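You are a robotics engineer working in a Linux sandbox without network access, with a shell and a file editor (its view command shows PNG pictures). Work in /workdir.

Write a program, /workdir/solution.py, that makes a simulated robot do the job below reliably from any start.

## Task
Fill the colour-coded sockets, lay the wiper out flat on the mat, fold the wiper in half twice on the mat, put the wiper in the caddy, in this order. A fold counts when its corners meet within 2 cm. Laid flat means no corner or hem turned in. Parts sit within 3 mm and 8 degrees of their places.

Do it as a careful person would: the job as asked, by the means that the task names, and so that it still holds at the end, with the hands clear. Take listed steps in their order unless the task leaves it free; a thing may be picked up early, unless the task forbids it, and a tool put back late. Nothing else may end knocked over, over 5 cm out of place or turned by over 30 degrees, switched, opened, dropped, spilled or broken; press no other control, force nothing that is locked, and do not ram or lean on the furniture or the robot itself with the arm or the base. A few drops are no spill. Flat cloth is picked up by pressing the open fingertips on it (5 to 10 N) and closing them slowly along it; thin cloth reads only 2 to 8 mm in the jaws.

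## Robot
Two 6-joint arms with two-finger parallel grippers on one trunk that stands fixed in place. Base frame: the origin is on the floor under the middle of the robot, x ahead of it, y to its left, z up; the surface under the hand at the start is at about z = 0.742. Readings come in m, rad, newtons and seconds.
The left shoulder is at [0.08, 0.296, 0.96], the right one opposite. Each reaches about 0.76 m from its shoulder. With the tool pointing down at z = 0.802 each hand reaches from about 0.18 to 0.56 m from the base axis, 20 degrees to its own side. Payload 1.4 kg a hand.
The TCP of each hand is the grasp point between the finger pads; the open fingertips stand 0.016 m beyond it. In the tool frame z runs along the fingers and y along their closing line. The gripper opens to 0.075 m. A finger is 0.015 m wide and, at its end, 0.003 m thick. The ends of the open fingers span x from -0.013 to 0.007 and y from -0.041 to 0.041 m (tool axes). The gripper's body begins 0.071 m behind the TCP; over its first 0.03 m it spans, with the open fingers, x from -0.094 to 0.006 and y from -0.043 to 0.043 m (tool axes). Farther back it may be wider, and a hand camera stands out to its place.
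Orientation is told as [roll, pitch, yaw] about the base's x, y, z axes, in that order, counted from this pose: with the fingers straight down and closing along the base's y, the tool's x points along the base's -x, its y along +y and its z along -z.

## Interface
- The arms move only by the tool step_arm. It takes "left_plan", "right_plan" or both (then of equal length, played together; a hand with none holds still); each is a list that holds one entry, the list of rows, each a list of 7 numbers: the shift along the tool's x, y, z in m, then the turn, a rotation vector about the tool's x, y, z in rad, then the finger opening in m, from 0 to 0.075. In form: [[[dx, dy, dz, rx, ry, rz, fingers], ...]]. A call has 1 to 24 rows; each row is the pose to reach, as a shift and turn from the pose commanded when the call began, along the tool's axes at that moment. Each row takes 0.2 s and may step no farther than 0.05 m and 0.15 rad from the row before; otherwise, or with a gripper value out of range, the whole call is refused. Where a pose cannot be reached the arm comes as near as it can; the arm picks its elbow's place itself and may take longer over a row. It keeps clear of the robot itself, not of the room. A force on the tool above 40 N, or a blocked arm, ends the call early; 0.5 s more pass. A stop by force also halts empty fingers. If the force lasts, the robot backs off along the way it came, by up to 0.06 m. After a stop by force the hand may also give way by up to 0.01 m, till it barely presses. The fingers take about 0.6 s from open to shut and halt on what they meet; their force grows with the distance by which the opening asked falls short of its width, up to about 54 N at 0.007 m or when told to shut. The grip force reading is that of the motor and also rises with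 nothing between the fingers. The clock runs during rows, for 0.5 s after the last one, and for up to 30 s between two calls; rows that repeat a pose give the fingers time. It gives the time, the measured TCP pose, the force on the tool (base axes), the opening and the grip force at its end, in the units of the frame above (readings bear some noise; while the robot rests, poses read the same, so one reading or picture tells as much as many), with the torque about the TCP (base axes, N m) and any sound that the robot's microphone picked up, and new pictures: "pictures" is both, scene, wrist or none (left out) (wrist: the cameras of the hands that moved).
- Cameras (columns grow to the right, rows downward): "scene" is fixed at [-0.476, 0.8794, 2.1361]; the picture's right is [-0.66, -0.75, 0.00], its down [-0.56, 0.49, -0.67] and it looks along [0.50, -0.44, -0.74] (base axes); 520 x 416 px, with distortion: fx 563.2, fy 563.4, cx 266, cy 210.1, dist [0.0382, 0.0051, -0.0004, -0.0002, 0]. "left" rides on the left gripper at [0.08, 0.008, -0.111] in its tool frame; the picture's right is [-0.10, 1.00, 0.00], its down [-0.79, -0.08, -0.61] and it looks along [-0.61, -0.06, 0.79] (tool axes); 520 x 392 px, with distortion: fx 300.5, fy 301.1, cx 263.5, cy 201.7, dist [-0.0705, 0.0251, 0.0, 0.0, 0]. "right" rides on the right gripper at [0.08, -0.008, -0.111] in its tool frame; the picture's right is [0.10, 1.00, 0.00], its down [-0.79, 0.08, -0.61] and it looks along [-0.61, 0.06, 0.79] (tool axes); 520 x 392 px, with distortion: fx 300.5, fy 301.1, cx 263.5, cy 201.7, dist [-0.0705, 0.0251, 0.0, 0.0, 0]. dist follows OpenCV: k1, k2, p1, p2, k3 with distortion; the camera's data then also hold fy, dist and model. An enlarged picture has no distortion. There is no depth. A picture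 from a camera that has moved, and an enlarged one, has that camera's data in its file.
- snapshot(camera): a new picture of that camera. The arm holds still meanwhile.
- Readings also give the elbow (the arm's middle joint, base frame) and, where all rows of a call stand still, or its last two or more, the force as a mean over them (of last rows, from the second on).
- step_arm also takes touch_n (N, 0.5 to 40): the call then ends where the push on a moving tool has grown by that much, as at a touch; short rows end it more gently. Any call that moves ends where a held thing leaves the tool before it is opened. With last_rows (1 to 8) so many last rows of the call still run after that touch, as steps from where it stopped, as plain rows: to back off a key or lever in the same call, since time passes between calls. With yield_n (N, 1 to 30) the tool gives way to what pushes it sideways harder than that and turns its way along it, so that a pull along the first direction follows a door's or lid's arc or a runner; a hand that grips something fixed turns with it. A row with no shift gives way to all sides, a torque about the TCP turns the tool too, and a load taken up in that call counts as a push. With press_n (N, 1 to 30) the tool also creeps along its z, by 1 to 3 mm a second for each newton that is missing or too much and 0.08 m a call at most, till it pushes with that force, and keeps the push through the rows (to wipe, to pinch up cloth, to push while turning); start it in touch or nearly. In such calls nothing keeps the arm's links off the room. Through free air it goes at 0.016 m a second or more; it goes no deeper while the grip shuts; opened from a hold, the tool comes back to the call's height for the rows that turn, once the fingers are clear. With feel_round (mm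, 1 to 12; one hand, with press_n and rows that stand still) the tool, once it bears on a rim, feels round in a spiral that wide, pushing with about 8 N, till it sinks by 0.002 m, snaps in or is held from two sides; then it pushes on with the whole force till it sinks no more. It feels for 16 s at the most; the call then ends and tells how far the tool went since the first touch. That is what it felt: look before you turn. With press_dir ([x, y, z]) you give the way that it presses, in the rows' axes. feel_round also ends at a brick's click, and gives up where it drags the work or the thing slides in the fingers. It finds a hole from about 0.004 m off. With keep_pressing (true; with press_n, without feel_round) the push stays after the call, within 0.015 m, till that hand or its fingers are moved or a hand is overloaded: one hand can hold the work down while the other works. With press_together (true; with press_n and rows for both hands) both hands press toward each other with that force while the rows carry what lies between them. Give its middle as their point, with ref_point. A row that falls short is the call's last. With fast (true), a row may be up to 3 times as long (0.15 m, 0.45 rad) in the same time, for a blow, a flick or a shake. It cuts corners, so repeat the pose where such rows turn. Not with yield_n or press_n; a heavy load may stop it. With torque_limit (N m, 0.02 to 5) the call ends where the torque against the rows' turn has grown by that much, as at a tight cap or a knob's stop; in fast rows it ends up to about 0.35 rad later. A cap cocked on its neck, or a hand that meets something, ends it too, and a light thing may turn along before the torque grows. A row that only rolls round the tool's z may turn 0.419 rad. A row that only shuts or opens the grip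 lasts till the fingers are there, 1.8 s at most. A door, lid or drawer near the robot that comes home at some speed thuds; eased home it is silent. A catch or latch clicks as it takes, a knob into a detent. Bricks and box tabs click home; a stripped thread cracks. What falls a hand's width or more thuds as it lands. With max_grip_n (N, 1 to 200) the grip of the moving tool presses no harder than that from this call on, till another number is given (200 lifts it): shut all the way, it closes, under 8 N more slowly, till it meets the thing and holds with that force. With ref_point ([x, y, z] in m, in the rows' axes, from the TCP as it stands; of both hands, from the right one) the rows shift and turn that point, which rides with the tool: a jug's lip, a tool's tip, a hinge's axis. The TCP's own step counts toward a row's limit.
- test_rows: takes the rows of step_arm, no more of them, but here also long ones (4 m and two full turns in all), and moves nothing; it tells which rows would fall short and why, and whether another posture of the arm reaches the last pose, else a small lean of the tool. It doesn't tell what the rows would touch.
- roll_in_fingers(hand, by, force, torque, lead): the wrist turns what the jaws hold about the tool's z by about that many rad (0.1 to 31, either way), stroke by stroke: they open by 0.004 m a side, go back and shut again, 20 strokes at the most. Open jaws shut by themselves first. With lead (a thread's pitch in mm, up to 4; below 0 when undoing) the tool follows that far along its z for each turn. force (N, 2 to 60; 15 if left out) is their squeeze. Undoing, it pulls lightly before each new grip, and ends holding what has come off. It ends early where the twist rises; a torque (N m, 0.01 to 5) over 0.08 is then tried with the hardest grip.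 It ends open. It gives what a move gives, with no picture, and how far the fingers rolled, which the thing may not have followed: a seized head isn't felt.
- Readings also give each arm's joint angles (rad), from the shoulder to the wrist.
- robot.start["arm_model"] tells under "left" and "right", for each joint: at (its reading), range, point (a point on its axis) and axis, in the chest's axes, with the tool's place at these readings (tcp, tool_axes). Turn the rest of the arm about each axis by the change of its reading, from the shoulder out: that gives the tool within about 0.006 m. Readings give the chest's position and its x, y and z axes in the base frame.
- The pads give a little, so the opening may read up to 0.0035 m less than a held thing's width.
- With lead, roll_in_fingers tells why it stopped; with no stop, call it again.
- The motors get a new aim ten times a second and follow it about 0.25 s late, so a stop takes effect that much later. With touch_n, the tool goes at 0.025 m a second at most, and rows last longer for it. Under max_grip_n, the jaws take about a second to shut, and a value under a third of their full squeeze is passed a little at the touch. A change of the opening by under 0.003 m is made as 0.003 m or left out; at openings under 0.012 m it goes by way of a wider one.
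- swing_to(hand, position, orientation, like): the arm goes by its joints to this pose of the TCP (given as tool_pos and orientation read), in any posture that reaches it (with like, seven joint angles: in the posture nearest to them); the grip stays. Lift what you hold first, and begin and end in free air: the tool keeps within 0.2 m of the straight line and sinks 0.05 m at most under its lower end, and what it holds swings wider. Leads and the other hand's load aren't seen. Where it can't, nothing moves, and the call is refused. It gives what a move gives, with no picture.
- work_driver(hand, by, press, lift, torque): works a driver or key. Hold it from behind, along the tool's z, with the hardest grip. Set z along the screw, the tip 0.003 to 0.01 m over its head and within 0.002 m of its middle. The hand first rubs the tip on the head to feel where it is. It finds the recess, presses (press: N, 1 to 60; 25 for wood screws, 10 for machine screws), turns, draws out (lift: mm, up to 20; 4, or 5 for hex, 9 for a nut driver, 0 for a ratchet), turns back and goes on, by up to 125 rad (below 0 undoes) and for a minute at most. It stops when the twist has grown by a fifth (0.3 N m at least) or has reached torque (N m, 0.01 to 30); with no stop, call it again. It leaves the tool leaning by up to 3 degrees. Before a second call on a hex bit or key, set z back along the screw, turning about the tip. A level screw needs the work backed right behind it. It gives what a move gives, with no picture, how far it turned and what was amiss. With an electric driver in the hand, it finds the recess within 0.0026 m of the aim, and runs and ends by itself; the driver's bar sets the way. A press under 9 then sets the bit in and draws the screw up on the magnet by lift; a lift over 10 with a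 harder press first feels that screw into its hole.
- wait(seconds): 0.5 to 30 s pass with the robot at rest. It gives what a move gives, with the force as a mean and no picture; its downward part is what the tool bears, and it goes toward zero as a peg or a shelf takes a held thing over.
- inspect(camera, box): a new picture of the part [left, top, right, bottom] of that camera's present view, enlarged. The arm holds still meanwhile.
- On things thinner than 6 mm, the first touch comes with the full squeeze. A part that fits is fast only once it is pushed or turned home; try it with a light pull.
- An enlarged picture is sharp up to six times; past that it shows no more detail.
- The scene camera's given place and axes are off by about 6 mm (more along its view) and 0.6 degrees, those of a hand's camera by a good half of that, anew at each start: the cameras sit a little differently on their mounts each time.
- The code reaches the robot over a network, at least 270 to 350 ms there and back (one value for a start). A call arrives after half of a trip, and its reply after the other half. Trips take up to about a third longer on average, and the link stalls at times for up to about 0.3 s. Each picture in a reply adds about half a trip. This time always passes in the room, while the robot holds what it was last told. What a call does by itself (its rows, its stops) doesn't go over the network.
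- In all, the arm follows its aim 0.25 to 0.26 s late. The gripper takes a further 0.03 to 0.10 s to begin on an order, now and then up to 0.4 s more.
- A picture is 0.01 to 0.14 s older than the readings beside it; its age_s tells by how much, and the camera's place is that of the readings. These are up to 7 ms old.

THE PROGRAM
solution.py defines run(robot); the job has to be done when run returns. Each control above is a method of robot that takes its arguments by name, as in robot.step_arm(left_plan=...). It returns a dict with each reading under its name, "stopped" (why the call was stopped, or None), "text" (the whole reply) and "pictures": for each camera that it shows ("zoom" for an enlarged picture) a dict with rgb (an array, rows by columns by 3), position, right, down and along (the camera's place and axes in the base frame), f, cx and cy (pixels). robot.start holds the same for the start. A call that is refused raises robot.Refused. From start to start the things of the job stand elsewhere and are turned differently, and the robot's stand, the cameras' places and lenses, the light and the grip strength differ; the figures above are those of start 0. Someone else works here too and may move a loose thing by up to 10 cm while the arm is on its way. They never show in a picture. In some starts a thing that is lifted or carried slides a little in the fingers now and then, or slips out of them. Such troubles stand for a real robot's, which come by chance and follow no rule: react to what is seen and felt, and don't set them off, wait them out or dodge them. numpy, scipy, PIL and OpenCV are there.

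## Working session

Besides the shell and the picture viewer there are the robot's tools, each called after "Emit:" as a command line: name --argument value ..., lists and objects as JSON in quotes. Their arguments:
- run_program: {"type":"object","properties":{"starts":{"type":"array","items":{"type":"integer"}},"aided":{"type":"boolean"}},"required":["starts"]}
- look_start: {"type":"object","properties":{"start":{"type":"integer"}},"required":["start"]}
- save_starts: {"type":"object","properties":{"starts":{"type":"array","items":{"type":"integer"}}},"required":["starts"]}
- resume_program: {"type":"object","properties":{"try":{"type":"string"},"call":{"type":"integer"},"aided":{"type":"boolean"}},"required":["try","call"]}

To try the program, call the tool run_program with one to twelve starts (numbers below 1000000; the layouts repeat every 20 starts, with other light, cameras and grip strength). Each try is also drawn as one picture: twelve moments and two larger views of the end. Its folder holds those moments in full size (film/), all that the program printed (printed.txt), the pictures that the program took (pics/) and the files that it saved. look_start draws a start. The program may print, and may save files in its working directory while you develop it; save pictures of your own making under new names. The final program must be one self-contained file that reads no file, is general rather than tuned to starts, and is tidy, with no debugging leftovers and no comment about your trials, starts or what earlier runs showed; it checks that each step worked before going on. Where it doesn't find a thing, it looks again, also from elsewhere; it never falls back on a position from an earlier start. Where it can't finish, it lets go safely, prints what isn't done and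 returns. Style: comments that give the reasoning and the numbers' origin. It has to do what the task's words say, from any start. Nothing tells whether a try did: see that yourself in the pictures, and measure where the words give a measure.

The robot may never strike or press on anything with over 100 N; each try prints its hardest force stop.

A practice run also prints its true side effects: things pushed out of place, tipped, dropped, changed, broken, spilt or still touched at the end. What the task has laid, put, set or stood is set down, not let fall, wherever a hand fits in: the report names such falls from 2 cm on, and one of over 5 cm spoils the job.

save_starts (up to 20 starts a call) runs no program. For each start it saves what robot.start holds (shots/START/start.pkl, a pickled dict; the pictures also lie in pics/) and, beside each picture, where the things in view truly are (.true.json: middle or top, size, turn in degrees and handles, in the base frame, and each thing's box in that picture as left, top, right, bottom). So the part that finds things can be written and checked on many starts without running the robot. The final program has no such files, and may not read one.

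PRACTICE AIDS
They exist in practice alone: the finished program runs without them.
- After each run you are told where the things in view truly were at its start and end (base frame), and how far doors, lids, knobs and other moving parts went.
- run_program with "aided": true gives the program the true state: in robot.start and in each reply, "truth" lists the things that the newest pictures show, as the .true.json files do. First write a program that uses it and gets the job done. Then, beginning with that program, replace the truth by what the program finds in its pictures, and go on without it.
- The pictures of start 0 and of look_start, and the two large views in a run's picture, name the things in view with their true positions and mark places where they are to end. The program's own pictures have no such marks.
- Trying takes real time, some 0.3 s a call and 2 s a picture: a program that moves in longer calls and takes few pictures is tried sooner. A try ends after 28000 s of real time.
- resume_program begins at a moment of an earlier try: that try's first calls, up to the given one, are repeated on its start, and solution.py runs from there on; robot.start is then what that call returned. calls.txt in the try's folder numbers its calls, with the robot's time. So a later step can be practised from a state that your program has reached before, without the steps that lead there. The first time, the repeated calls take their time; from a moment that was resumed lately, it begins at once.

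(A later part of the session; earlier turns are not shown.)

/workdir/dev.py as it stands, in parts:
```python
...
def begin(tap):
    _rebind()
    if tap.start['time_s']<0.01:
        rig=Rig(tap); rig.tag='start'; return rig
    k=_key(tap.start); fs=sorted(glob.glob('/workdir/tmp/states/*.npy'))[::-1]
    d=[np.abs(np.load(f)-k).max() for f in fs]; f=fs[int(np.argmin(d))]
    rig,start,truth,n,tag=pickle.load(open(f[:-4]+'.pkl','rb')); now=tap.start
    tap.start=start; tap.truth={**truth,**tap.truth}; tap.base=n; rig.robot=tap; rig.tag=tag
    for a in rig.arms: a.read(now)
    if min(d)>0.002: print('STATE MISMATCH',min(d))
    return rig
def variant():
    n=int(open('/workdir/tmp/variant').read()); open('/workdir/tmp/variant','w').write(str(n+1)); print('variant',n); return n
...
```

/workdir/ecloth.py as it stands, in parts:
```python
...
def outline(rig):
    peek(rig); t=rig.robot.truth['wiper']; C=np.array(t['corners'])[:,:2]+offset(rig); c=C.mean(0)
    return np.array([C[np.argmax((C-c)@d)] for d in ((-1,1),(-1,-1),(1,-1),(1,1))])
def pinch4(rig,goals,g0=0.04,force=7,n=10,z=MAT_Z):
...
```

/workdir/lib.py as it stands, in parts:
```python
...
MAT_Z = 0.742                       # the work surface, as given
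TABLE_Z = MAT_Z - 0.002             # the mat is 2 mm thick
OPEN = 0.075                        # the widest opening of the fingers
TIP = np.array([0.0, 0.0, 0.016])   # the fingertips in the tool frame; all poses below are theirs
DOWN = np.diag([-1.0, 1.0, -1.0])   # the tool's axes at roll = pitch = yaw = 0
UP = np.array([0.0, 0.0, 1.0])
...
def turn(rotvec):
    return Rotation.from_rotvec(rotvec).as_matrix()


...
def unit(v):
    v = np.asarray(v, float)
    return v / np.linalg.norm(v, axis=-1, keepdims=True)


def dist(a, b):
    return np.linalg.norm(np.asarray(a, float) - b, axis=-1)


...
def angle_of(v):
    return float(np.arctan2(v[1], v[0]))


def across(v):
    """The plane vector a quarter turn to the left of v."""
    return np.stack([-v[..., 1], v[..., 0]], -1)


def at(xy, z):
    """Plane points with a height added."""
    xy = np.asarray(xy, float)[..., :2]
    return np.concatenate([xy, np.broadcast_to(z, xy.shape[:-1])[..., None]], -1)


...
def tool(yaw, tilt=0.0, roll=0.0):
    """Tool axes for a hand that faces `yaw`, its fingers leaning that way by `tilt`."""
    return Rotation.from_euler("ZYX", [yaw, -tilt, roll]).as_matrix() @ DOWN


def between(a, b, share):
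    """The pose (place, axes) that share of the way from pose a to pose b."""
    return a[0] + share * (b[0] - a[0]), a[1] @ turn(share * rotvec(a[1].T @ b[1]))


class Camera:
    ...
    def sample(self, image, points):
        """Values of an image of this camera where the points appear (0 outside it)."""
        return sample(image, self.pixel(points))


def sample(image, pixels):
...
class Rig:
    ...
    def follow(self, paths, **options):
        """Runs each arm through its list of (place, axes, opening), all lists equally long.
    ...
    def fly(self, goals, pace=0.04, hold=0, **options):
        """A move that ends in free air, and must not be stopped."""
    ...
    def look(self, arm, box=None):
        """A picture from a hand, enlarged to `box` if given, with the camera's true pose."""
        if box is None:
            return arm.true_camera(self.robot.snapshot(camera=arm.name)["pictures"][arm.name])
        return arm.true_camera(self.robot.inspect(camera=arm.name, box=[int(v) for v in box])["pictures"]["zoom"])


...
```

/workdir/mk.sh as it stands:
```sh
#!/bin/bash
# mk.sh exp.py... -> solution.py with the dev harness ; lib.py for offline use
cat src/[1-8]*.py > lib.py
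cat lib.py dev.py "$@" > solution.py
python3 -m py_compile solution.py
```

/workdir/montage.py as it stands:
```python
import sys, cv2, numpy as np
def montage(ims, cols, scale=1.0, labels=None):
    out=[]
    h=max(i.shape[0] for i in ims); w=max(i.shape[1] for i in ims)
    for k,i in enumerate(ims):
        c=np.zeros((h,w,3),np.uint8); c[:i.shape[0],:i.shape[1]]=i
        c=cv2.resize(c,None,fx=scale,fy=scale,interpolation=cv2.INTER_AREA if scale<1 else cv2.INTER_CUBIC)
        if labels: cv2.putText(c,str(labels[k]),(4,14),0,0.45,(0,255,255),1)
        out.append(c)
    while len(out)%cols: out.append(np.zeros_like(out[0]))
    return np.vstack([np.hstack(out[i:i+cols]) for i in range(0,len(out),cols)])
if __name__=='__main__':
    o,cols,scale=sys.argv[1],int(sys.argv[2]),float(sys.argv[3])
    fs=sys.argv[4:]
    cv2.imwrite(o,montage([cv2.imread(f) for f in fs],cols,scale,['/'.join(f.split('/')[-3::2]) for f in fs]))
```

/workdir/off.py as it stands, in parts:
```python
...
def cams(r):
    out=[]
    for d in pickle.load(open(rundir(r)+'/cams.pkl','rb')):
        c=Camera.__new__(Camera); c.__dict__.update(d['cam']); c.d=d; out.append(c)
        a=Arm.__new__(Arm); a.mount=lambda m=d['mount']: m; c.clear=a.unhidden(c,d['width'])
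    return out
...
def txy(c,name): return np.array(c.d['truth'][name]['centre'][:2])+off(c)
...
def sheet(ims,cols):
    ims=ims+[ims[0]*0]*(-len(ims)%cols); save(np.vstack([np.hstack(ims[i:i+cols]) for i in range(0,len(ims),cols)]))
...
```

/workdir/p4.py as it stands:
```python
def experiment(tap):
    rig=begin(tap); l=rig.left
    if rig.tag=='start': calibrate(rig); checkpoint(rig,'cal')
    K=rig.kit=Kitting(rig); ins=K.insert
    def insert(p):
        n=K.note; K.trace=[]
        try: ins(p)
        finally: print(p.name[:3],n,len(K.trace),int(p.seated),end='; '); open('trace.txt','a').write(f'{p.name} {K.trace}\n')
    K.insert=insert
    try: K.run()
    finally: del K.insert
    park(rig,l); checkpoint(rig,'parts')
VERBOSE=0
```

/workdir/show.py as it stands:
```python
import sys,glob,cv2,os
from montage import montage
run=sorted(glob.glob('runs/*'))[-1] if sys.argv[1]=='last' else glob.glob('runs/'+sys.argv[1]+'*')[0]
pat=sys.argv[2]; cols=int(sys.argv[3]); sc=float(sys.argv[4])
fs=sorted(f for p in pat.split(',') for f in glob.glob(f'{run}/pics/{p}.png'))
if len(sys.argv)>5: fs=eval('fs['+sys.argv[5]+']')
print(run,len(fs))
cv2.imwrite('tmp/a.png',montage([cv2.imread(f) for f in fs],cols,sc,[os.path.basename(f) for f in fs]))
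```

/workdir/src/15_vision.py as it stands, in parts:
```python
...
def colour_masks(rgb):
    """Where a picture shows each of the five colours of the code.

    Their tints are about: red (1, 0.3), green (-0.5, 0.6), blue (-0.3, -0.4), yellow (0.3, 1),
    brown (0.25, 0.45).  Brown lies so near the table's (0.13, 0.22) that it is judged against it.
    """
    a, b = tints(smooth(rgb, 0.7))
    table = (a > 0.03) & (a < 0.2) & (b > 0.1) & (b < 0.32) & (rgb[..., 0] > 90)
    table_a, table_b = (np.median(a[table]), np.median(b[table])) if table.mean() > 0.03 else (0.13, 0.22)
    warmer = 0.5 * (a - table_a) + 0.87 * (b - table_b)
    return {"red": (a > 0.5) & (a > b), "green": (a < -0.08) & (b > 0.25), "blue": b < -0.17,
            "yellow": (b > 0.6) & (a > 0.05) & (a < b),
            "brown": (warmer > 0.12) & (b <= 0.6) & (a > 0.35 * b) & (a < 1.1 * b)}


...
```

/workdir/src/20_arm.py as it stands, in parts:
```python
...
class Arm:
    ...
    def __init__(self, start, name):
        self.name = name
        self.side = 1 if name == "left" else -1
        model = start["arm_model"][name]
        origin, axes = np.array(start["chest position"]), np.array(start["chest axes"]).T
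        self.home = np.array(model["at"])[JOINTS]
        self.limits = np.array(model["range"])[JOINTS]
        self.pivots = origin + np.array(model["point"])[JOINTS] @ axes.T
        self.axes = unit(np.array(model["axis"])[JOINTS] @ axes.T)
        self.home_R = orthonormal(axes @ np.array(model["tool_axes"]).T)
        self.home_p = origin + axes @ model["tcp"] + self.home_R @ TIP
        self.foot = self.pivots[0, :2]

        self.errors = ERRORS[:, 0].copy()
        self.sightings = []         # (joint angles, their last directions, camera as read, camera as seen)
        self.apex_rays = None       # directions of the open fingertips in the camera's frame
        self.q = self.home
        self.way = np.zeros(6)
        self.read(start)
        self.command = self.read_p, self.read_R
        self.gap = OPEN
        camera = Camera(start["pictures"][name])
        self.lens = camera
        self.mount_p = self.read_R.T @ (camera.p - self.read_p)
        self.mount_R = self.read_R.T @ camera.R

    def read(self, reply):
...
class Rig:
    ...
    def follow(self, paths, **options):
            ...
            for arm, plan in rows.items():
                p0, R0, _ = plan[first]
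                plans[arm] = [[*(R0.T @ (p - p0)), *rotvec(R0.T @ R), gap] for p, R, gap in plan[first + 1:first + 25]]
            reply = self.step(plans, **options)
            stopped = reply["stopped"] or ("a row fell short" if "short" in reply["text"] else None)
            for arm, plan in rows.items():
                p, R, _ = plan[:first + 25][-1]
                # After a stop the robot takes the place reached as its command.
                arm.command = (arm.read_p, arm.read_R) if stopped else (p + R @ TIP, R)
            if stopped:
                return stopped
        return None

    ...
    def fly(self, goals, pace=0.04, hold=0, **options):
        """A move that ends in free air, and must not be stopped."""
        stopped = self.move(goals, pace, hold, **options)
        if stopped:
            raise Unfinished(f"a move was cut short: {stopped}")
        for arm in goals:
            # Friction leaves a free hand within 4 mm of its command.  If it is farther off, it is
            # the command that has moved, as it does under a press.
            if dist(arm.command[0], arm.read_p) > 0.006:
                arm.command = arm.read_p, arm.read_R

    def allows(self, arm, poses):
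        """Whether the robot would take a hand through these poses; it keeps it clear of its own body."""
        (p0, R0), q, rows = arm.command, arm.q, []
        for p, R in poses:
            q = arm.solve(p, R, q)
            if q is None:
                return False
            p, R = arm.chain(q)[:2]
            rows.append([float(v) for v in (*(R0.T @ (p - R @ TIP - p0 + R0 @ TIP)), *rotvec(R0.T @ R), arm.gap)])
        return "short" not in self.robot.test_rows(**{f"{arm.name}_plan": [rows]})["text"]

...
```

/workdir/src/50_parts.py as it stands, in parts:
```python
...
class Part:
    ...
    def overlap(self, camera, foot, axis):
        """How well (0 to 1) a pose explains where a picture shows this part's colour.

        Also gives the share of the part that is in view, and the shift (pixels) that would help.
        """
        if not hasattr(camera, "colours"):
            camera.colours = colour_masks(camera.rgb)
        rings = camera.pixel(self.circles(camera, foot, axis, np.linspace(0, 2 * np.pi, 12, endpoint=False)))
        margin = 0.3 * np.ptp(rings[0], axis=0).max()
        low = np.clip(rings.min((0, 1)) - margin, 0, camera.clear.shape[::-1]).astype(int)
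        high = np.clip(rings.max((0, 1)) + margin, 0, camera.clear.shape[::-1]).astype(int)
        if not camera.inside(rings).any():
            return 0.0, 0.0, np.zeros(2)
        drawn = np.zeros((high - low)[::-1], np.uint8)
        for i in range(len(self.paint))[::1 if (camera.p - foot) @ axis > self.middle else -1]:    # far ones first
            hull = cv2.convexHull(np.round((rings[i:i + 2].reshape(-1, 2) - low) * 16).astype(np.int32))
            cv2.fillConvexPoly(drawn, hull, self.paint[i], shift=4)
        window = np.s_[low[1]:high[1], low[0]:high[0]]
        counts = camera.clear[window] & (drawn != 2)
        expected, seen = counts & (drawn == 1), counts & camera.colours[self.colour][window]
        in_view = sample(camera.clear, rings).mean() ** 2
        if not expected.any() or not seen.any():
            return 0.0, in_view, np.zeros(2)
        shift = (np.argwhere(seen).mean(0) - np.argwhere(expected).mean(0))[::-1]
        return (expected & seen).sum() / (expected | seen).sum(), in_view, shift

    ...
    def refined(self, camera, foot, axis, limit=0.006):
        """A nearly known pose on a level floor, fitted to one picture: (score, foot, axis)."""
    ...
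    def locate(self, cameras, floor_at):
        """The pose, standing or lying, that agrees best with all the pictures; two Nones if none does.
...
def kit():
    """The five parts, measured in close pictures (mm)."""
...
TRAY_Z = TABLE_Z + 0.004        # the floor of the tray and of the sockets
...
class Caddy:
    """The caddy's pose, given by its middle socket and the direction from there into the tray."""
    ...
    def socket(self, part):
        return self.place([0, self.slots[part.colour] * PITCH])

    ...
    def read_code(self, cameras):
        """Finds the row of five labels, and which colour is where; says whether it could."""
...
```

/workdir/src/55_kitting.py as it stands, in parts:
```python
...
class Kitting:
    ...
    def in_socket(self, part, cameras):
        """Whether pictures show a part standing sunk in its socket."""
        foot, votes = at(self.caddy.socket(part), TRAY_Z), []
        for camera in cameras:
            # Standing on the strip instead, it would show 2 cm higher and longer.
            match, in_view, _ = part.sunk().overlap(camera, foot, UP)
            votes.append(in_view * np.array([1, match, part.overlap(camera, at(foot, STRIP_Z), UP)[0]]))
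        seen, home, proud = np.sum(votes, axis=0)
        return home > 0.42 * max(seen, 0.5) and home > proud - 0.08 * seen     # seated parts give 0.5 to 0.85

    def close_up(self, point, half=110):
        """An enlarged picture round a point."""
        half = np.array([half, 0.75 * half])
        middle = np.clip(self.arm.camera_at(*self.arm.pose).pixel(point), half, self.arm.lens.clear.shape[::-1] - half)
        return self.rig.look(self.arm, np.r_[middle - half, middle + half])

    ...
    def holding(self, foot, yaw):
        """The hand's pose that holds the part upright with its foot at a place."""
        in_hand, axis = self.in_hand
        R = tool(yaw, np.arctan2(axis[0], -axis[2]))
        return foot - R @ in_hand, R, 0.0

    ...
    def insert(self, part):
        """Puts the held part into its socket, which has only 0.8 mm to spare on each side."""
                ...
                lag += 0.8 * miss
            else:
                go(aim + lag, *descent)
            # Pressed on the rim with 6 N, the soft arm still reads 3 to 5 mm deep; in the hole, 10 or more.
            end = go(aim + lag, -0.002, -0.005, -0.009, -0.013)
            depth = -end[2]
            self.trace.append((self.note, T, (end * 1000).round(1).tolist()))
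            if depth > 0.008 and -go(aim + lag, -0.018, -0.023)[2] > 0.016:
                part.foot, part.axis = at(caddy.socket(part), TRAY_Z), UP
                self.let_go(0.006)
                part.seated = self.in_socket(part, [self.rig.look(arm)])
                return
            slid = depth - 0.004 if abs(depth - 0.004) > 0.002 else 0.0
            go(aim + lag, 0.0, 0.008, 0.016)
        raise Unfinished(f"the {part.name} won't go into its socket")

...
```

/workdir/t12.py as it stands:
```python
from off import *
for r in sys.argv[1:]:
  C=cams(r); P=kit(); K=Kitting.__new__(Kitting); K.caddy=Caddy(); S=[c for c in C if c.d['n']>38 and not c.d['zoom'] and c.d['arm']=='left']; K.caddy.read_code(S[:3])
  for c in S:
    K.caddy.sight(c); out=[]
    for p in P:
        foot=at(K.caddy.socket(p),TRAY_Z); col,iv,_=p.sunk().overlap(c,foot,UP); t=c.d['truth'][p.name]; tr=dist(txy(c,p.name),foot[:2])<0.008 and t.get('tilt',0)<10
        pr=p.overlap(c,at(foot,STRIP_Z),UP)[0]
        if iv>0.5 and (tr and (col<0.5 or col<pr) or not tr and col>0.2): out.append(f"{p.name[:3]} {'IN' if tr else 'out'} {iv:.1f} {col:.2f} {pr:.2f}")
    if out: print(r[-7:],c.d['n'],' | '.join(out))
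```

View /workdir/tmp/a.png

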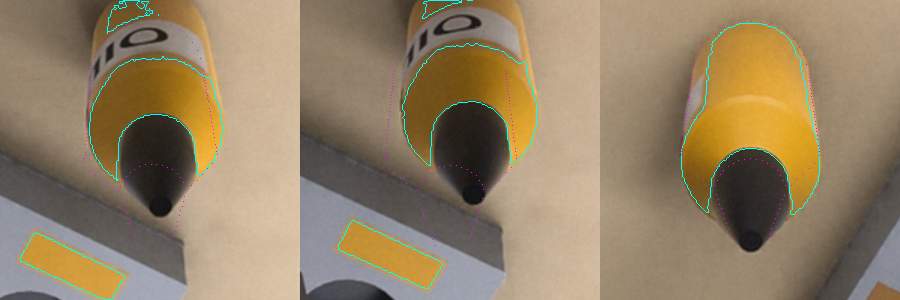

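```bash
cd /workdir && cat > ed.py <<'E'
def sub(f,a,b,n=1):
    s=open(f).read(); assert a in s,(f,a); open(f,'w').write(s.replace(a,b,n))
def cut(f,a,b,new):
    s=open(f).read(); i=s.index(a); j=s.index(b,i) if b else len(s); open(f,'w').write(s[:i]+new+s[j:])
E
python3 - <<'E'
from ed import *
f='src/55_kitting.py'
sub(f,"np.arctan2(axis[0], -axis[2])","np.arctan2(-axis[0], -axis[2])")
f='src/20_arm.py'
cut(f,"        for arm in goals:\n            # Friction leaves a free hand","    def allows",'''        for arm, (p, _, _) in goals.items():
            if not arm.anchored and p[2] > MAT_Z + 0.07:
                self.anchor(arm)

    def anchor(self, arm):
        """Rows count from the last command, which a stop leaves uncertain; a swing names it outright."""
        p, R = arm.command
        try:
            reply = self.robot.swing_to(hand=arm.name, position=(p - R @ TIP).tolist(), like=np.insert(arm.q, 2, 0).tolist(),
                                        orientation=Rotation.from_matrix(R @ DOWN).as_euler("xyz").tolist())
        except self.robot.Refused:
            return
        arm.read(reply)
        arm.anchored = True

''')
sub(f,'''                arm.command = (arm.read_p, arm.read_R) if stopped else (p + R @ TIP, R)
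''','''                arm.command = (arm.read_p, arm.read_R) if stopped else (p + R @ TIP, R)
                arm.anchored = arm.anchored and not stopped
''')
sub(f,'''        self.gap = OPEN
''','''        self.anchored = False       # whether the command is known exactly
        self.gap = OPEN
''')
f='src/50_parts.py'
sub(f,'''        in_view = sample(camera.clear, rings).mean() ** 2
''','''        pieces = ndimage.label(seen)[0]
        touching = np.unique(pieces[seen & (drawn > 0)])
        if len(touching):       # a patch that stands apart is another thing, such as the socket's label
            seen = np.isin(pieces, touching)
        in_view = sample(camera.clear, rings).mean() ** 2
''')
f='src/15_vision.py'
sub(f,'''    return {"red"''','''    # Light from the table pales the yellow almost to brown; it is told by joining on to full yellow.
    yellow = ndimage.binary_propagation(b > 0.75, mask=b > 0.48) & (a > 0.05) & (a < b)
    return {"red"''')
sub(f,'''
            "yellow": (b > 0.6) & (a > 0.05) & (a < b),
''',''' "yellow": yellow,
''')
E
./mk.sh p4.py; python3 - <<'E'
from off import *
import time
P={p.name:p for p in kit()}
for r in ('16','13','14','18','15'):
  out=[]
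  for c in cams('038_start'+r):
    if c.d['zoom'] and c.d['n']>38 and c.d['width']>0.034:
        n=min(P,key=lambda n:dist(txy(c,n),c.d['pose'][0][:2]) if n in c.d['truth'] else 9); p=P[n]
        if c.d['truth'][n].get('tilt',0)>10: continue
        s,f,a=p.refined(c,at(txy(c,p.name)+[0.004,-0.004],TABLE_Z),UP,0.015); out.append(f"{n[:3]} {s:.2f} {np.round((f[:2]-txy(c,n))*1000).astype(int)}")
  print(r,' | '.join(out))
E
python3 t12.py 038_start15 038_start18 038_start16 038_start13 038_start17 | cut -c1-120 | head -50
```

```text
16 wax 0.83 [1 0] | red 0.78 [0 0] | gre 0.81 [0 0] | tip 0.85 [0 1] | oil 0.37 [5 4] | oil 0.38 [4 5] | oil 0.75 [-1  0]
13 wax 0.74 [-2  0] | wax 0.76 [2 1] | wax 0.78 [0 0] | red 0.06 [ 3 -2] | gre 0.78 [-2  0] | tip 0.80 [-1  1] | oil 0.73 [-2  1]
14 wax 0.91 [1 1] | red 0.81 [0 0] | gre 0.87 [0 3] | gre 0.90 [1 3] | tip 0.92 [0 1] | oil 0.65 [2 3] | gre 0.87 [0 3] | gre 0.86 [1 3] | gre 0.87 [0 3] | gre 0.87 [0 3]
18 wax 0.87 [ 0 -1] | red 0.77 [1 0] | gre 0.86 [ 1 -1] | tip 0.89 [0 0] | oil 0.71 [0 0]
15 wax 0.86 [0 0] | red 0.80 [0 0] | gre 0.78 [0 0] | tip 0.90 [0 1] | oil 0.72 [2 0]
start15 112 gre out 1.0 0.38 0.54
start15 116 gre out 1.0 0.52 0.41
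start15 118 gre out 0.9 0.44 0.42
start15 120 gre out 1.0 0.37 0.49
start15 140 gre out 1.0 0.30 0.40
start15 160 gre out 1.0 0.34 0.40
start18 149 tip IN 1.0 0.50 0.53
start16 101 gre out 1.0 0.34 0.49
start16 105 gre out 1.0 0.46 0.61
start16 109 gre out 1.0 0.32 0.43
start16 181 tip IN 1.0 0.57 0.61
start16 232 tip IN 1.0 0.55 0.60
start16 272 tip IN 1.0 0.57 0.60
start17 161 red IN 1.0 0.46 0.40 | gre IN 1.0 0.50 0.44
```

```bash
cd /workdir && python3 - <<'E'
from ed import *
f='src/50_parts.py'
cut(f,"        shift = (np.argwhere(seen)","        return (expected & seen)",'''        # The best shift lays the most of the colour where it belongs, and the least where it doesn't.
        half = np.array(drawn.shape) // 3
        pattern = np.float32([-0.5, 1, 0])[drawn]
        fits = cv2.matchTemplate(np.pad(seen, np.c_[half, half]).astype(np.float32), pattern + 0.5, cv2.TM_CCORR)
        shift = (np.argwhere(fits > 0.98 * fits.max()).mean(0) - half)[::-1]
''')
sub(f,'''        pattern = np.float32([-0.5, 1, 0])[drawn]
        fits = cv2.matchTemplate(np.pad(seen, np.c_[half, half]).astype(np.float32), pattern + 0.5, cv2.TM_CCORR)
''','''        pattern = np.float32([0, 1, 0.4])[drawn]
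        fits = cv2.matchTemplate(np.pad(seen, np.c_[half, half]).astype(np.float32), pattern, cv2.TM_CCORR)
''')
sub(f,"        # The best shift lays the most of the colour where it belongs, and the least where it doesn't.\n","        # The best shift lays the most of the colour where it belongs.\n")
f='src/15_vision.py'
cut(f,"    # Light from the table pales",'    return {"red"','''    yellow = (b > 0.48) & (a > 0.05) & (b - a > 0.3)
''')
f='src/55_kitting.py'
cut(f,"        return home > 0.42","    def close_up",'''        # Seated parts give 0.45 to 0.85, one that lies across its socket up to 0.5.  What was felt decides between.
        return home > 0.35 * seen - 0.01 if part.seated else home > max(0.55 * seen, 0.3, proud - 0.08 * seen)

''')
sub(f,'''                part.foot, part.axis = at(caddy.socket(part), TRAY_Z), UP
                self.let_go''','''                part.foot, part.axis, part.seated = at(caddy.socket(part), TRAY_Z), UP, True
                self.let_go''')
E
./mk.sh p4.py; cat > t14.py <<'E'
from off import *
import time
P={p.name:p for p in kit()}
for r in ('16','13','14','18','15'):
  out=[]
  for c in cams('038_start'+r):
    if c.d['zoom'] and c.d['n']>38 and c.d['width']>0.034:
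        n=min(P,key=lambda n:dist(txy(c,n),c.d['pose'][0][:2]) if n in c.d['truth'] else 9); p=P[n]
        if c.d['truth'][n].get('tilt',0)>10: continue
        s,f,a=p.refined(c,at(txy(c,p.name)+[0.004,-0.004],TABLE_Z),UP,0.015); out.append(f"{n[:3]} {s:.2f} {np.round((f[:2]-txy(c,n))*1000).astype(int)}")
  print(r,' | '.join(out))
for r in [f'036_start{i}' for i in (2,3,4,6,7,8,9,10)]+[f'038_start{i}' for i in range(11,19)]:
  C=cams(r); K=Kitting.__new__(Kitting); K.caddy=Caddy(); S=[c for c in C if not c.d['zoom'] and c.d['arm']=='left' and (c.d['note']=='survey' if r<'037' else c.d['n']>38)][:3]
  K.rig=type('R',(),{'mat':S[0].d['mat']}); t=time.time()
  if not K.caddy.read_code(S): print(r,'no caddy'); continue
  out=[]
  for p in kit():
    f,a=p.locate(S,K.floor_at); out.append(p.name[:3]+(' None' if f is None else ' LYING' if a[2]<0.7 else f" {dist(f[:2],txy(S[-1],p.name))*1000:.0f}"))
  print(r,*out,round(time.time()-t,1))
E
python3 t14.py
```

```text
16 wax 0.82 [1 0] | red 0.78 [0 0] | gre 0.82 [0 0] | tip 0.84 [0 1] | oil 0.64 [0 1] | oil 0.63 [0 1] | oil 0.74 [-1  0]
13 wax 0.75 [-2  0] | wax 0.76 [2 1] | wax 0.78 [0 0] | red 0.06 [ 3 -2] | gre 0.78 [-2  0] | tip 0.80 [-1  1] | oil 0.71 [-2  1]
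14 wax 0.91 [1 1] | red 0.81 [0 0] | gre 0.87 [0 3] | gre 0.90 [1 3] | tip 0.91 [0 1] | oil 0.65 [2 3] | gre 0.87 [0 3] | gre 0.86 [1 3] | gre 0.87 [0 3] | gre 0.87 [0 3]
18 wax 0.87 [ 0 -1] | red 0.77 [1 0] | gre 0.86 [ 1 -1] | tip 0.89 [0 0] | oil 0.72 [0 0]
15 wax 0.86 [0 0] | red 0.80 [0 0] | gre 0.78 [0 0] | tip 0.90 [0 1] | oil 0.72 [2 0]
036_start2 wax 4 red 2 gre 2 tip 4 oil 4 3.2
036_start3 wax 3 red 2 gre 0 tip 1 oil 4 3.7
036_start4 wax 4 red 1 gre 3 tip 4 oil 0 3.0
036_start6 wax 3 red 4 gre 3 tip 3 oil 5 2.9
036_start7 wax 4 red 3 gre 2 tip 4 oil 3 2.8
036_start8 wax 0 red 1 gre 0 tip 1 oil 1 2.5
036_start9 wax 1 red 4 gre 2 tip 4 oil 1 2.7
036_start10 wax 3 red 4 gre 4 tip 2 oil 3 3.5
038_start11 wax 0 red 0 gre 1 tip 3 oil 1 3.9
038_start12 wax 1 red 1 gre 1 tip 0 oil 0 3.4
038_start13 wax LYING red 3 gre 2 tip 2 oil 1 3.0
038_start14 wax 1 red 1 gre LYING tip 1 oil 4 3.6
038_start15 wax 1 red 2 gre 2 tip 2 oil 2 3.6
038_start16 wax 1 red 1 gre 3 tip 3 oil 2 3.6
038_start17 wax 1 red 3 gre 1 tip 2 oil 2 3.1
038_start18 wax 1 red 1 gre 2 tip 1 oil 2 3.4
```

```bash
cd /workdir && python3 - <<'E'
from ed import *
cut('dev.py',"    rig,start,truth,n,tag=pickle.load","def variant",'''    now=tap.start; exact=min(d)<0.002
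    if not exact:
        sp=tap._r.snapshot(camera='scene')['pictures']['scene']['position']
        for f in fs:
            rig,start,truth,n,tag=pickle.load(open(f[:-4]+'.pkl','rb'))
            if dist(rig.scene.p,sp)<1e-3: break
        else: raise SystemExit('no state')
        print('loose state',tag)
    rig,start,truth,n,tag=pickle.load(open(f[:-4]+'.pkl','rb'))
    tap.start=start; tap.truth={**truth,**tap.truth}; tap.base=n; rig.robot=tap; rig.tag=tag if exact else 'loose'
    for a in rig.arms:
        a.read(now); a.anchored=exact
        if not exact: a.command=a.read_p,a.read_R; a.gap=a.width
    return rig
''')
E
./mk.sh p4.py; sed -n 100,106p runs/038_start16/calls.txt | cut -c1-100
```

```text
100 141.7 s step_arm
101 142.0 s snapshot
102 143.6 s step_arm
103 146.4 s wait
104 148.9 s step_arm
105 149.2 s snapshot
106 151.2 s step_arm
```

Emit:
resume_program --try "038_start16" --call 103 --aided true

```text
start 16: the program ran to its end; ended at 326 s after 107 calls; force stops 0; side effects: none; picture: runs/039_start16/film.png
truly, at the start (base frame, m): oil dropper middle [0.355, 0.349, 0.782], turned -24.0 degrees; tip brush middle [0.338, 0.209, 0.776], turned -52.0 degrees; green gauge middle [0.349, 0.287, 0.773], turned 39.0 degrees; red gauge middle [0.325, 0.49, 0.773], turned -51.0 degrees; wax stick middle [0.395, 0.424, 0.771], turned 179.0 degrees; wiper middle [0.516, -0.388, 0.742], its own corners [[0.324, -0.298, 0.742], [0.384, -0.558, 0.742], [0.713, -0.482, 0.741], [0.646, -0.212, 0.743]], 99% lying open; mat top [0.52, -0.07, 0.742], turned -90.0 degrees; caddy top [0.588, 0.275, 0.744], turned -90.0 degrees; caddy middle [0.56, 0.275, 0.752], turned -90.0 degrees
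truly, at the end (base frame, m): oil dropper middle [0.428, 0.355, 0.786], turned -7.0 degrees; tip brush middle [0.429, 0.314, 0.78], turned -25.0 degrees; green gauge middle [0.427, 0.275, 0.776], turned -98.0 degrees; red gauge middle [0.428, 0.234, 0.776], turned -74.0 degrees; wax stick middle [0.429, 0.195, 0.774], turned -170.0 degrees; wiper middle [0.516, -0.388, 0.742], its own corners [[0.324, -0.298, 0.742], [0.384, -0.558, 0.742], [0.713, -0.482, 0.741], [0.646, -0.212, 0.743]], 99% lying open; mat top [0.52, -0.07, 0.742], turned -90.0 degrees; caddy top [0.588, 0.275, 0.744], turned -90.0 degrees; caddy middle [0.56, 0.275, 0.752], turned -90.0 degrees
truly, parts that move: spares box lid flap turns from 90 (shut) to 0 (open) degrees: 0 at the start, 0 to 0 on the way, 0 at the end
loose state cal
gre 0.7 1 1; tip 0.88 1 1; oil 0.63 1 1; CP parts 143 t 326
```

```bash
cd /workdir && cat runs/025_start0/printed.txt | cut -c1-200; cat e8.py | head -40; ls runs/025_start0/pics/*.png | tr '\n' ' '; python3 show.py 025_start0 '*_zoom,*_left,*_right' 4 0.6 ':12'
```

```text
variant 0
press [([-0.0, 4.0, 4.0], [0.7, -0.3, 9.9]), ([-1.0, -3.0, 4.0], [0.4, -0.8, 14.4])]
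pinch None [([-1.0, -2.0, 6.0], 0.007), ([1.0, 1.0, 6.0], 0.0043)]
   in NL NR FR FL [29. 27. 29. 31.] side [2. 1. 2. 3.]
up [[489, 41, 13], [492, 44, 13], [495, 50, 19], [482, 46, 15]] top 146 0.07 sides [ 9  4  7 14] gaps [7.0, 4.3]
None
down [[429, 48, 2], [431, 50, 3], [429, 56, 5], [418, 53, 1]] top 32 0.22 sides [12  3  6 11] gaps [7.0, 4.3]
folded [[425, 49, 3], [420, 51, 4], [418, 55, 5], [415, 54, 1]] top 27 0.25 sides [11  5  4  3] gaps [50.2, 50.2]
CP fold2 116 t 200
def corners(rig):
    peek(rig); W=np.array(rig.robot.truth['wiper']['own_corners']); return W[[3,0,1,2]]*1000
def poly(G,pre,d,pts,step=0.012):
    """pts: (along, height, roll)"""
    pts=np.array(pts,float); ax=np.cross(UP,at(d,0)); rows=[]
    for a,b in zip(pts,pts[1:]):
        n=int(max(dist(a[:2],b[:2])/step,abs(a[2]-b[2])/0.1))+1; rows+=list(np.linspace(a,b,n+1)[1:])
    return {a:[(at(xy+pre+d*s,MAT_Z+h),turn(ax*ro)@R,0) for s,h,ro in rows] for a,(xy,R) in G.items()}
def experiment(tap):
    rig=begin(tap); r,l=rig.right,rig.left
    v=variant()
    g0,F,tilt,i0,i1=0.072,13,0.5,0.02,0.025
    C=outline(rig); a,b=(C[0]+C[3])/2,(C[1]+C[2])/2; n=unit(a-b); u=-across(n)
    G={l:(a-n*i0,tool(angle_of(-n),tilt)),r:(b+n*i1,tool(angle_of(n),tilt))}; d=-u; pre=-0.10*d
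    pinch4(rig,G,g0,F,14)
    H=0.13; T=0.112; z=0.01
    rig.fly({a:(at(xy,MAT_Z+H),R,0) for a,(xy,R) in G.items()},pace=0.012)
    V={'base':[(0,H,0),(H-z,z,0),(0.15,z,0)],
       'preroll':[(0,H,0),(0,H,.7),(H-z,z,.7),(0.15,z,.7)],
       'preroll steep':[(0,H,0),(0,H,.7),(0.02,T-0.02,.7),(0.06,0.05,.7),(0.09,z,.7)],
       'sweep':[(0,H,0),(0.03,T-0.012,0),(0.09,T-0.02,0),(0.18,z,0)],
       'pump':[(0,H,0),(0.10,0.02,0),(0.11,0.06,0),(0.15,z,0),(0.16,0.04,0),(0.18,z,0)],
       'steep':[(0,H,0),(0.03,T-0.02,0),(0.06,0.05,0),(0.09,z,0)],
       'press':[(0,H,0),(H-z,z,0),(0.14,0.0,0),(0.18,-0.002,0)],
       'negroll':[(0,H,0),(0,H,-.3),(H-z,z,-.3),(0.15,z,.5)]}
    for name,pts in V.items():
        rig.fly({a:(at(xy+pre,MAT_Z+H),R,0) for a,(xy,R) in G.items()},pace=0.025,hold=2); Hh=corners(rig)
        try: s=rig.follow(poly(G,pre,d,pts))
        except Unfinished as e: print(name,e); continue
        W=corners(rig)
        print(name,'len',(Hh[3,2]-Hh[:,2]).round(),'splay',(Hh[:,0]-Hh[3,0]).round(),'x',(W[:,0]-W[3,0]).round(),'y',(W[:,1]-W[3,1]).round(),s or '')
        rig.look(l)
runs/025_start0/pics/120_zoom.png runs/025_start0/pics/127_zoom.png runs/025_start0/pics/130_zoom.png runs/025_start0/pics/133_zoom.png runs/025_start0/pics/134_left.png runs/025_start0/pics/135_right.png runs/025_start0/pics/137_left.png runs/025_start0/pics/138_right.png runs/025_start0/pics/142_zoom.png runs/025_start0/pics/144_right.png runs/025_start0 10
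```

View /workdir/tmp/a.png

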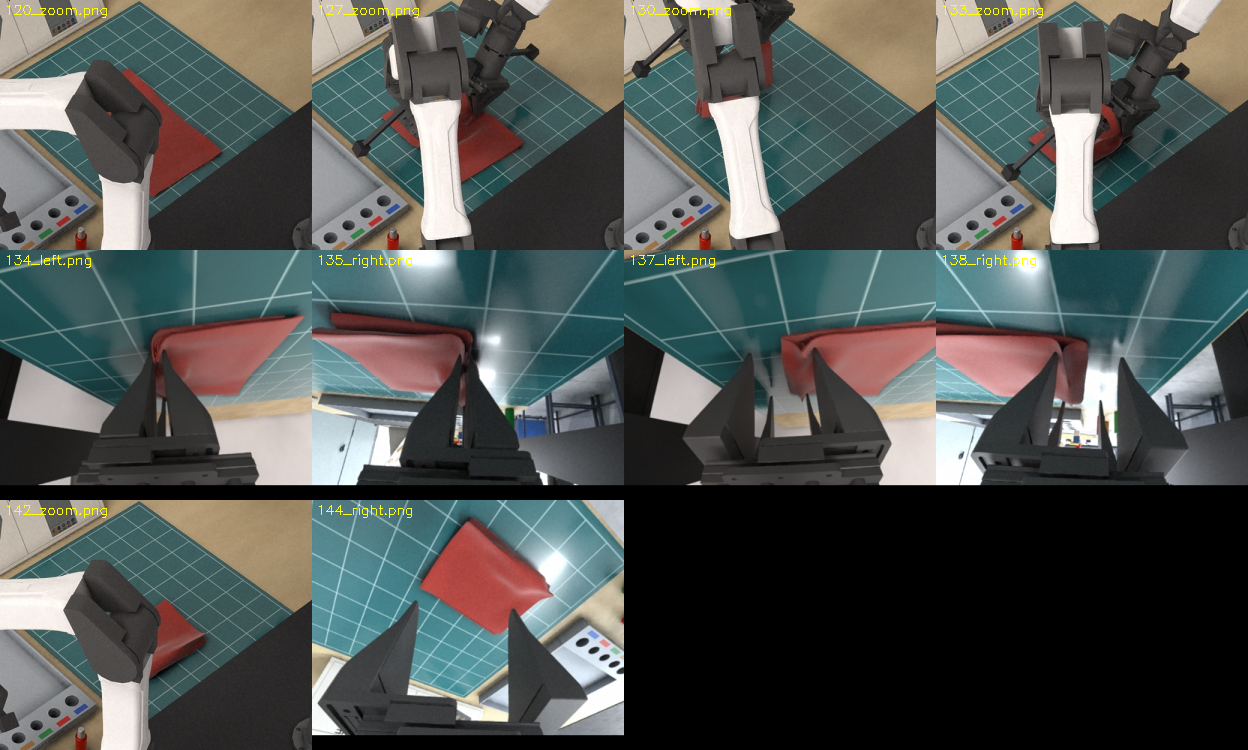

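```bash
cd /workdir && cat > e10.py <<'E'
def corners(rig):
    rig.robot.inspect(camera='scene',box=[200,150,320,250]); W=np.array(rig.robot.truth['wiper']['own_corners']); return W[[3,0,1,2]]*1000
def experiment(tap):
    rig=begin(tap); r,l=rig.right,rig.left
    g0,F,tilt,i0,i1=0.072,13,0.5,0.02,0.025
    C=outline(rig); a,b=(C[0]+C[3])/2,(C[1]+C[2])/2; n=unit(a-b); u=-across(n)
    G={l:(a-n*i0,tool(angle_of(-n),tilt)),r:(b+n*i1,tool(angle_of(n),tilt))}; d=-u; pre=-0.10*d
    pinch4(rig,G,g0,F,14)
    H=0.13; z=0.01; ax=np.cross(UP,at(d,0))
    def pose(a,s,h,ro,pull,dt,dz):
        xy=G[a][0]
        return at(xy+pre+d*s+n*a.side*pull/2,MAT_Z+h+dz*a.side/2),turn(ax*ro)@tool(angle_of(-n*a.side),tilt+dt[a is r]),0
    def poly(pts,*k,step=0.012):
        pts=np.array(pts,float); rows=[]
        for a,b in zip(pts,pts[1:]):
            m=int(max(dist(a[:2],b[:2])/step,abs(a[2]-b[2])/0.1))+1; rows+=list(np.linspace(a,b,m+1)[1:])
        return {a:[pose(a,*q,*k) for q in rows] for a in G}
    rig.fly({a:(at(xy,MAT_Z+H),R,0) for a,(xy,R) in G.items()},pace=0.012)
    base=[(0,H,0),(H-z,z,0),(0.15,z,0)]
    for k in [(0,(0,0),0),(-0.012,(0,0),0),(0,(0.25,0),0),(0,(0,0.25),0),(0,(-0.12,0),0),(0,(0,0),0.012),(0,(0,0),-0.012),(0.006,(0,0),0),(0.012,(0,0),0),(0,(0,0),0)]:
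        try:
            rig.fly({a:pose(a,0,H,0,*k) for a in G},pace=0.025,hold=2); Hh=corners(rig); sep=dist(l.pose[0],r.pose[0])
            s=rig.follow(poly(base,*k))
        except Unfinished as e: print(k,e); continue
        W=corners(rig)
        print(k,round(sep*1000),'len',(Hh[3,2]-Hh[:3,2]).round(),'splay',(Hh[:3,0]-Hh[3,0]).round(),'x',(W[:3,0]-W[3,0]).round(),'y',(W[:3,1]-W[3,1]).round(),s or '',round(l.width*1e3,1))
        rig.look(l)
E
./mk.sh ecloth.py e10.py
```

```text
(no output)
```

Emit:
resume_program --try "021_start0" --call 93 --aided true

```text
start 0: the program ran to its end; ended at 260 s after 56 calls; force stops 0; side effects: shift cloth is still touched; picture: runs/040_start0/film.png
truly, at the start (base frame, m): oil dropper middle [0.234, 0.334, 0.782], turned 131.0 degrees; tip brush middle [0.233, 0.413, 0.776], turned 118.0 degrees; green gauge middle [0.215, 0.179, 0.773], turned -56.0 degrees; red gauge middle [0.249, 0.243, 0.773], turned -59.0 degrees; wax stick middle [0.323, 0.478, 0.771], turned -139.0 degrees; wiper middle [0.451, -0.362, 0.742], its own corners [[0.273, -0.248, 0.744], [0.298, -0.513, 0.742], [0.635, -0.481, 0.741], [0.603, -0.205, 0.743]], 99% lying open; mat top [0.42, -0.07, 0.742], turned -90.0 degrees; caddy top [0.488, 0.275, 0.744], turned -90.0 degrees; caddy middle [0.46, 0.275, 0.752], turned -90.0 degrees
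truly, at the end (base frame, m): oil dropper middle [0.234, 0.334, 0.782], turned 131.0 degrees; tip brush middle [0.233, 0.413, 0.776], turned 118.0 degrees; green gauge middle [0.215, 0.179, 0.773], turned -56.0 degrees; red gauge middle [0.249, 0.243, 0.773], turned -59.0 degrees; wax stick middle [0.323, 0.478, 0.771], turned -139.0 degrees; wiper middle [0.383, -0.019, 0.748], its own corners [[0.451, 0.058, 0.743], [0.453, 0.056, 0.744], [0.454, 0.06, 0.745], [0.427, 0.06, 0.743]], 23% lying open; mat top [0.42, -0.07, 0.742], turned -90.0 degrees; caddy top [0.488, 0.275, 0.744], turned -90.0 degrees; caddy middle [0.46, 0.275, 0.752], turned -90.0 degrees; leaflet middle [0.769, 0.01, 0.873], turned -90.0 degrees
press [([0.0, 4.0, 4.0], [0.6, 0.3, 15.0]), ([-1.0, -4.0, 4.0], [-0.5, -0.9, 14.9])]
pinch None [([-0.0, -0.0, 6.0], 0.0048), ([1.0, 1.0, 6.0], 0.0043)]
(0, (0, 0), 0) 123 len [-5.  4.  4.] splay [-27. -10.  -4.] x [-29.  -4.  -1.] y [ 3. -7. -6.]  4.8
(-0.012, (0, 0), 0) 110 len [-4.  4.  3.] splay [-14.  -1.  -2.] x [-25.  -3.  -1.] y [ 4. -1. -5.]  4.8
(0, (0.25, 0), 0) 123 len [-6.  8.  2.] splay [-14.  -3.  -4.] x [-26.  -3.  -1.] y [ 1. -6. -5.]  4.8
(0, (0, 0.25), 0) 121 len [-1.  4.  3.] splay [-19.  -8.  -4.] x [-27.  -5.   0.] y [-1.  0. -3.]  4.8
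(0, (-0.12, 0), 0) 120 len [4. 4. 5.] splay [-12.  -4.  -3.] x [-24.  -5.  -2.] y [-3. -2. -4.]  4.8
(0, (0, 0), 0.012) 124 len [-6.  4.  2.] splay [-19.  -5.  -5.] x [-26.  -3.  -1.] y [-2. -4. -5.]  4.8
(0, (0, 0), -0.012) 122 len [1. 4. 5.] splay [-17.  -7.  -3.] x [-25.  -3.  -1.] y [ 0. -1. -4.]  4.8
(0.006, (0, 0), 0) 127 len [-2.  3.  2.] splay [-14.  -5.  -4.] x [-26.  -3.  -1.] y [-2. -4. -5.]  4.8
(0.012, (0, 0), 0) 130 len [-2.  3.  2.] splay [-16.  -7.  -2.] x [-24.  -2.   0.] y [ 0. -3. -4.]  4.8
(0, (0, 0), 0) 122 len [-4.  3.  1.] splay [-13.  -5.  -5.] x [-27.  -3.  -1.] y [ 0. -2. -4.]  4.8
```

```bash
cd /workdir && python3 - <<'E'
from off import *
C=cams('040'); ims=[cv2.resize(c.rgb[60:230,190:510],None,fx=2,fy=2,interpolation=cv2.INTER_CUBIC) for c in (C[0],C[1],C[4],C[8])]
sheet([np.clip(255*(i/255.)**0.7,0,255) for i in ims],2)
E
```

```text
(no output)
```

View /workdir/tmp/a.png

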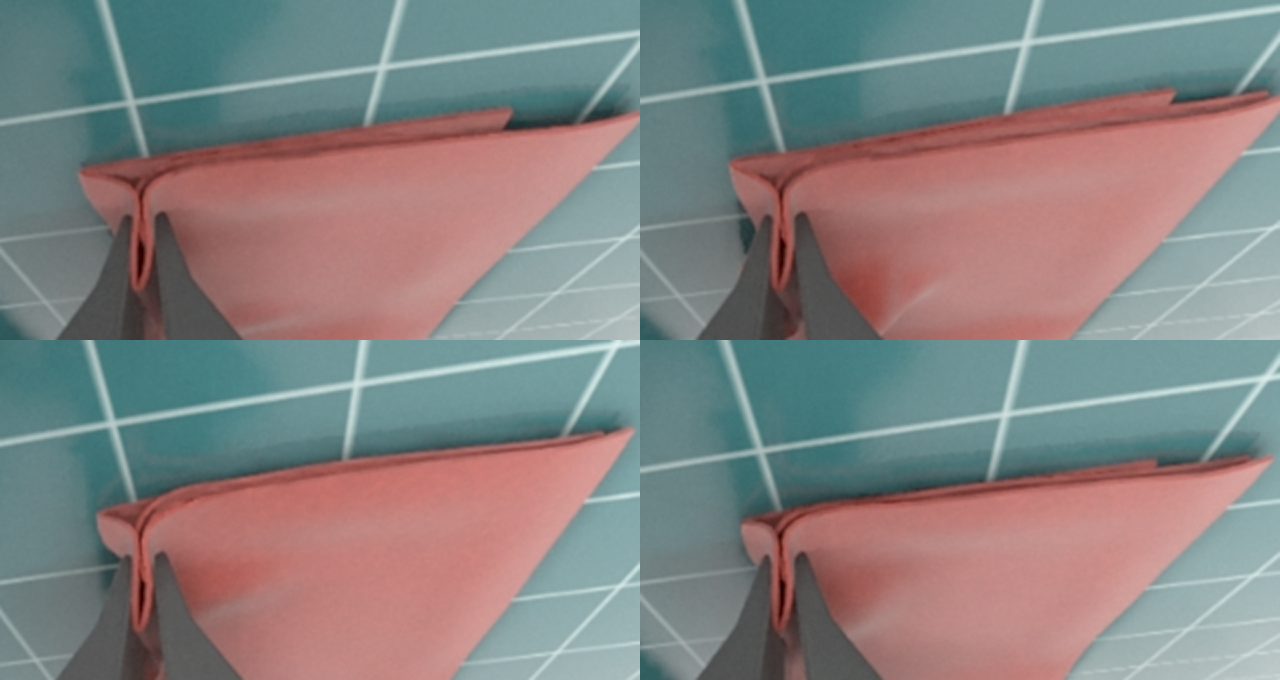

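```bash
cd /workdir && python3 - <<'E'
from ed import *
import shutil; shutil.copy('e10.py','e11.py')
cut('e11.py',"    base=[(0,H,0)",None,'''    k=(0,(0,0),0)
    for ro in (0,0.75):
        rig.fly({a:pose(a,0,H,0,*k) for a in G},pace=0.025); rig.fly({a:pose(a,0,H,ro,*k) for a in G},pace=0.025,hold=2); last=(0,H,ro)
        for s,h in ((0,H),(0.05,0.08),(0.08,0.05),(0.11,0.035),(0.13,0.025),(0.15,0.015)):
            if s: rig.follow(poly([last,(s,h,ro)],*k)); last=(s,h,ro)
            W=corners(rig); rig.look(l)
            print(ro,h,'x',(W[:3,0]-W[3,0]).round(),'y',(W[:3,1]-W[3,1]).round(),'z',(W[:,2]-742).round())
''')
E
./mk.sh ecloth.py e11.py; cat > v1.py <<'E'
from off import *
C=[c for c in cams(sys.argv[1]) if c.d['arm']=='left']; k=float(sys.argv[3]) if len(sys.argv)>3 else 1.25
if len(sys.argv)>4: C=eval('C['+sys.argv[4]+']')
sheet([np.clip(255*(cv2.resize(c.rgb[40:220,190:520],None,fx=k,fy=k,interpolation=cv2.INTER_CUBIC)/255.)**0.7,0,255) for c in C],int(sys.argv[2]))
E
```

```text
(no output)
```

Emit:
resume_program --try "021_start0" --call 93 --aided true

```text
start 0: the program ran to its end; ended at 208 s after 44 calls; force stops 0; side effects: shift cloth is still touched; picture: runs/041_start0/film.png
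truly, at the start (base frame, m): oil dropper middle [0.234, 0.334, 0.782], turned 131.0 degrees; tip brush middle [0.233, 0.413, 0.776], turned 118.0 degrees; green gauge middle [0.215, 0.179, 0.773], turned -56.0 degrees; red gauge middle [0.249, 0.243, 0.773], turned -59.0 degrees; wax stick middle [0.323, 0.478, 0.771], turned -139.0 degrees; wiper middle [0.451, -0.362, 0.742], its own corners [[0.273, -0.248, 0.744], [0.298, -0.513, 0.742], [0.635, -0.481, 0.741], [0.603, -0.205, 0.743]], 99% lying open; mat top [0.42, -0.07, 0.742], turned -90.0 degrees; caddy top [0.488, 0.275, 0.744], turned -90.0 degrees; caddy middle [0.46, 0.275, 0.752], turned -90.0 degrees
truly, at the end (base frame, m): oil dropper middle [0.234, 0.334, 0.782], turned 131.0 degrees; tip brush middle [0.233, 0.413, 0.776], turned 118.0 degrees; red gauge middle [0.249, 0.243, 0.773], turned -59.0 degrees; wax stick middle [0.323, 0.478, 0.771], turned -139.0 degrees; wiper middle [0.383, -0.023, 0.751], its own corners [[0.46, 0.018, 0.743], [0.453, 0.055, 0.748], [0.452, 0.058, 0.755], [0.445, 0.053, 0.745]], 24% lying open; mat top [0.42, -0.07, 0.742], turned -90.0 degrees; caddy top [0.488, 0.275, 0.744], turned -90.0 degrees; caddy middle [0.46, 0.275, 0.752], turned -90.0 degrees; leaflet middle [0.769, 0.01, 0.873], turned -90.0 degrees
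press [([-1.0, 4.0, 4.0], [0.2, 0.1, 15.0]), ([-1.0, -3.0, 4.0], [0.7, 0.2, 13.3])]
pinch None [([-0.0, -1.0, 6.0], 0.0043), ([0.0, 1.0, 6.0], 0.0043)]
0 0.13 x [-26. -42.  -6.] y [  1. -27.  -3.] z [21.  1. 17. 19.]
0 0.08 x [-33. -45.  -2.] y [  2. -26.  -3.] z [1. 1. 1. 2.]
0 0.05 x [-33. -44.  -2.] y [  1. -26.  -4.] z [2. 1. 1. 2.]
0 0.035 x [-22. -21.  -1.] y [  1. -28.  -4.] z [2. 1. 1. 2.]
0 0.025 x [-20.  -6.  -1.] y [  0. -27.  -3.] z [3. 1. 7. 9.]
0 0.015 x [-16.  13.  -1.] y [ -2. -31.  -3.] z [3. 1. 1. 2.]
0.75 0.13 x [-38. -31.  -6.] y [  0. -24.  -3.] z [13.  1. 11. 18.]
0.75 0.08 x [-59. -39. -22.] y [  7. -23.  -3.] z [2. 1. 1. 1.]
0.75 0.05 x [-55. -35. -18.] y [  5. -25.  -3.] z [3. 1. 1. 8.]
0.75 0.035 x [-28.  -7.   1.] y [  2. -30.  -3.] z [2. 1. 1. 2.]
0.75 0.025 x [-15.   2.   0.] y [ -2. -35.  -3.] z [ 3.  1.  7. 14.]
0.75 0.015 x [-7.  8.  1.] y [ -5. -40.  -3.] z [ 3.  1.  6. 13.]
```

```bash
cd /workdir && python3 v1.py last 3
```

```text
(no output)
```

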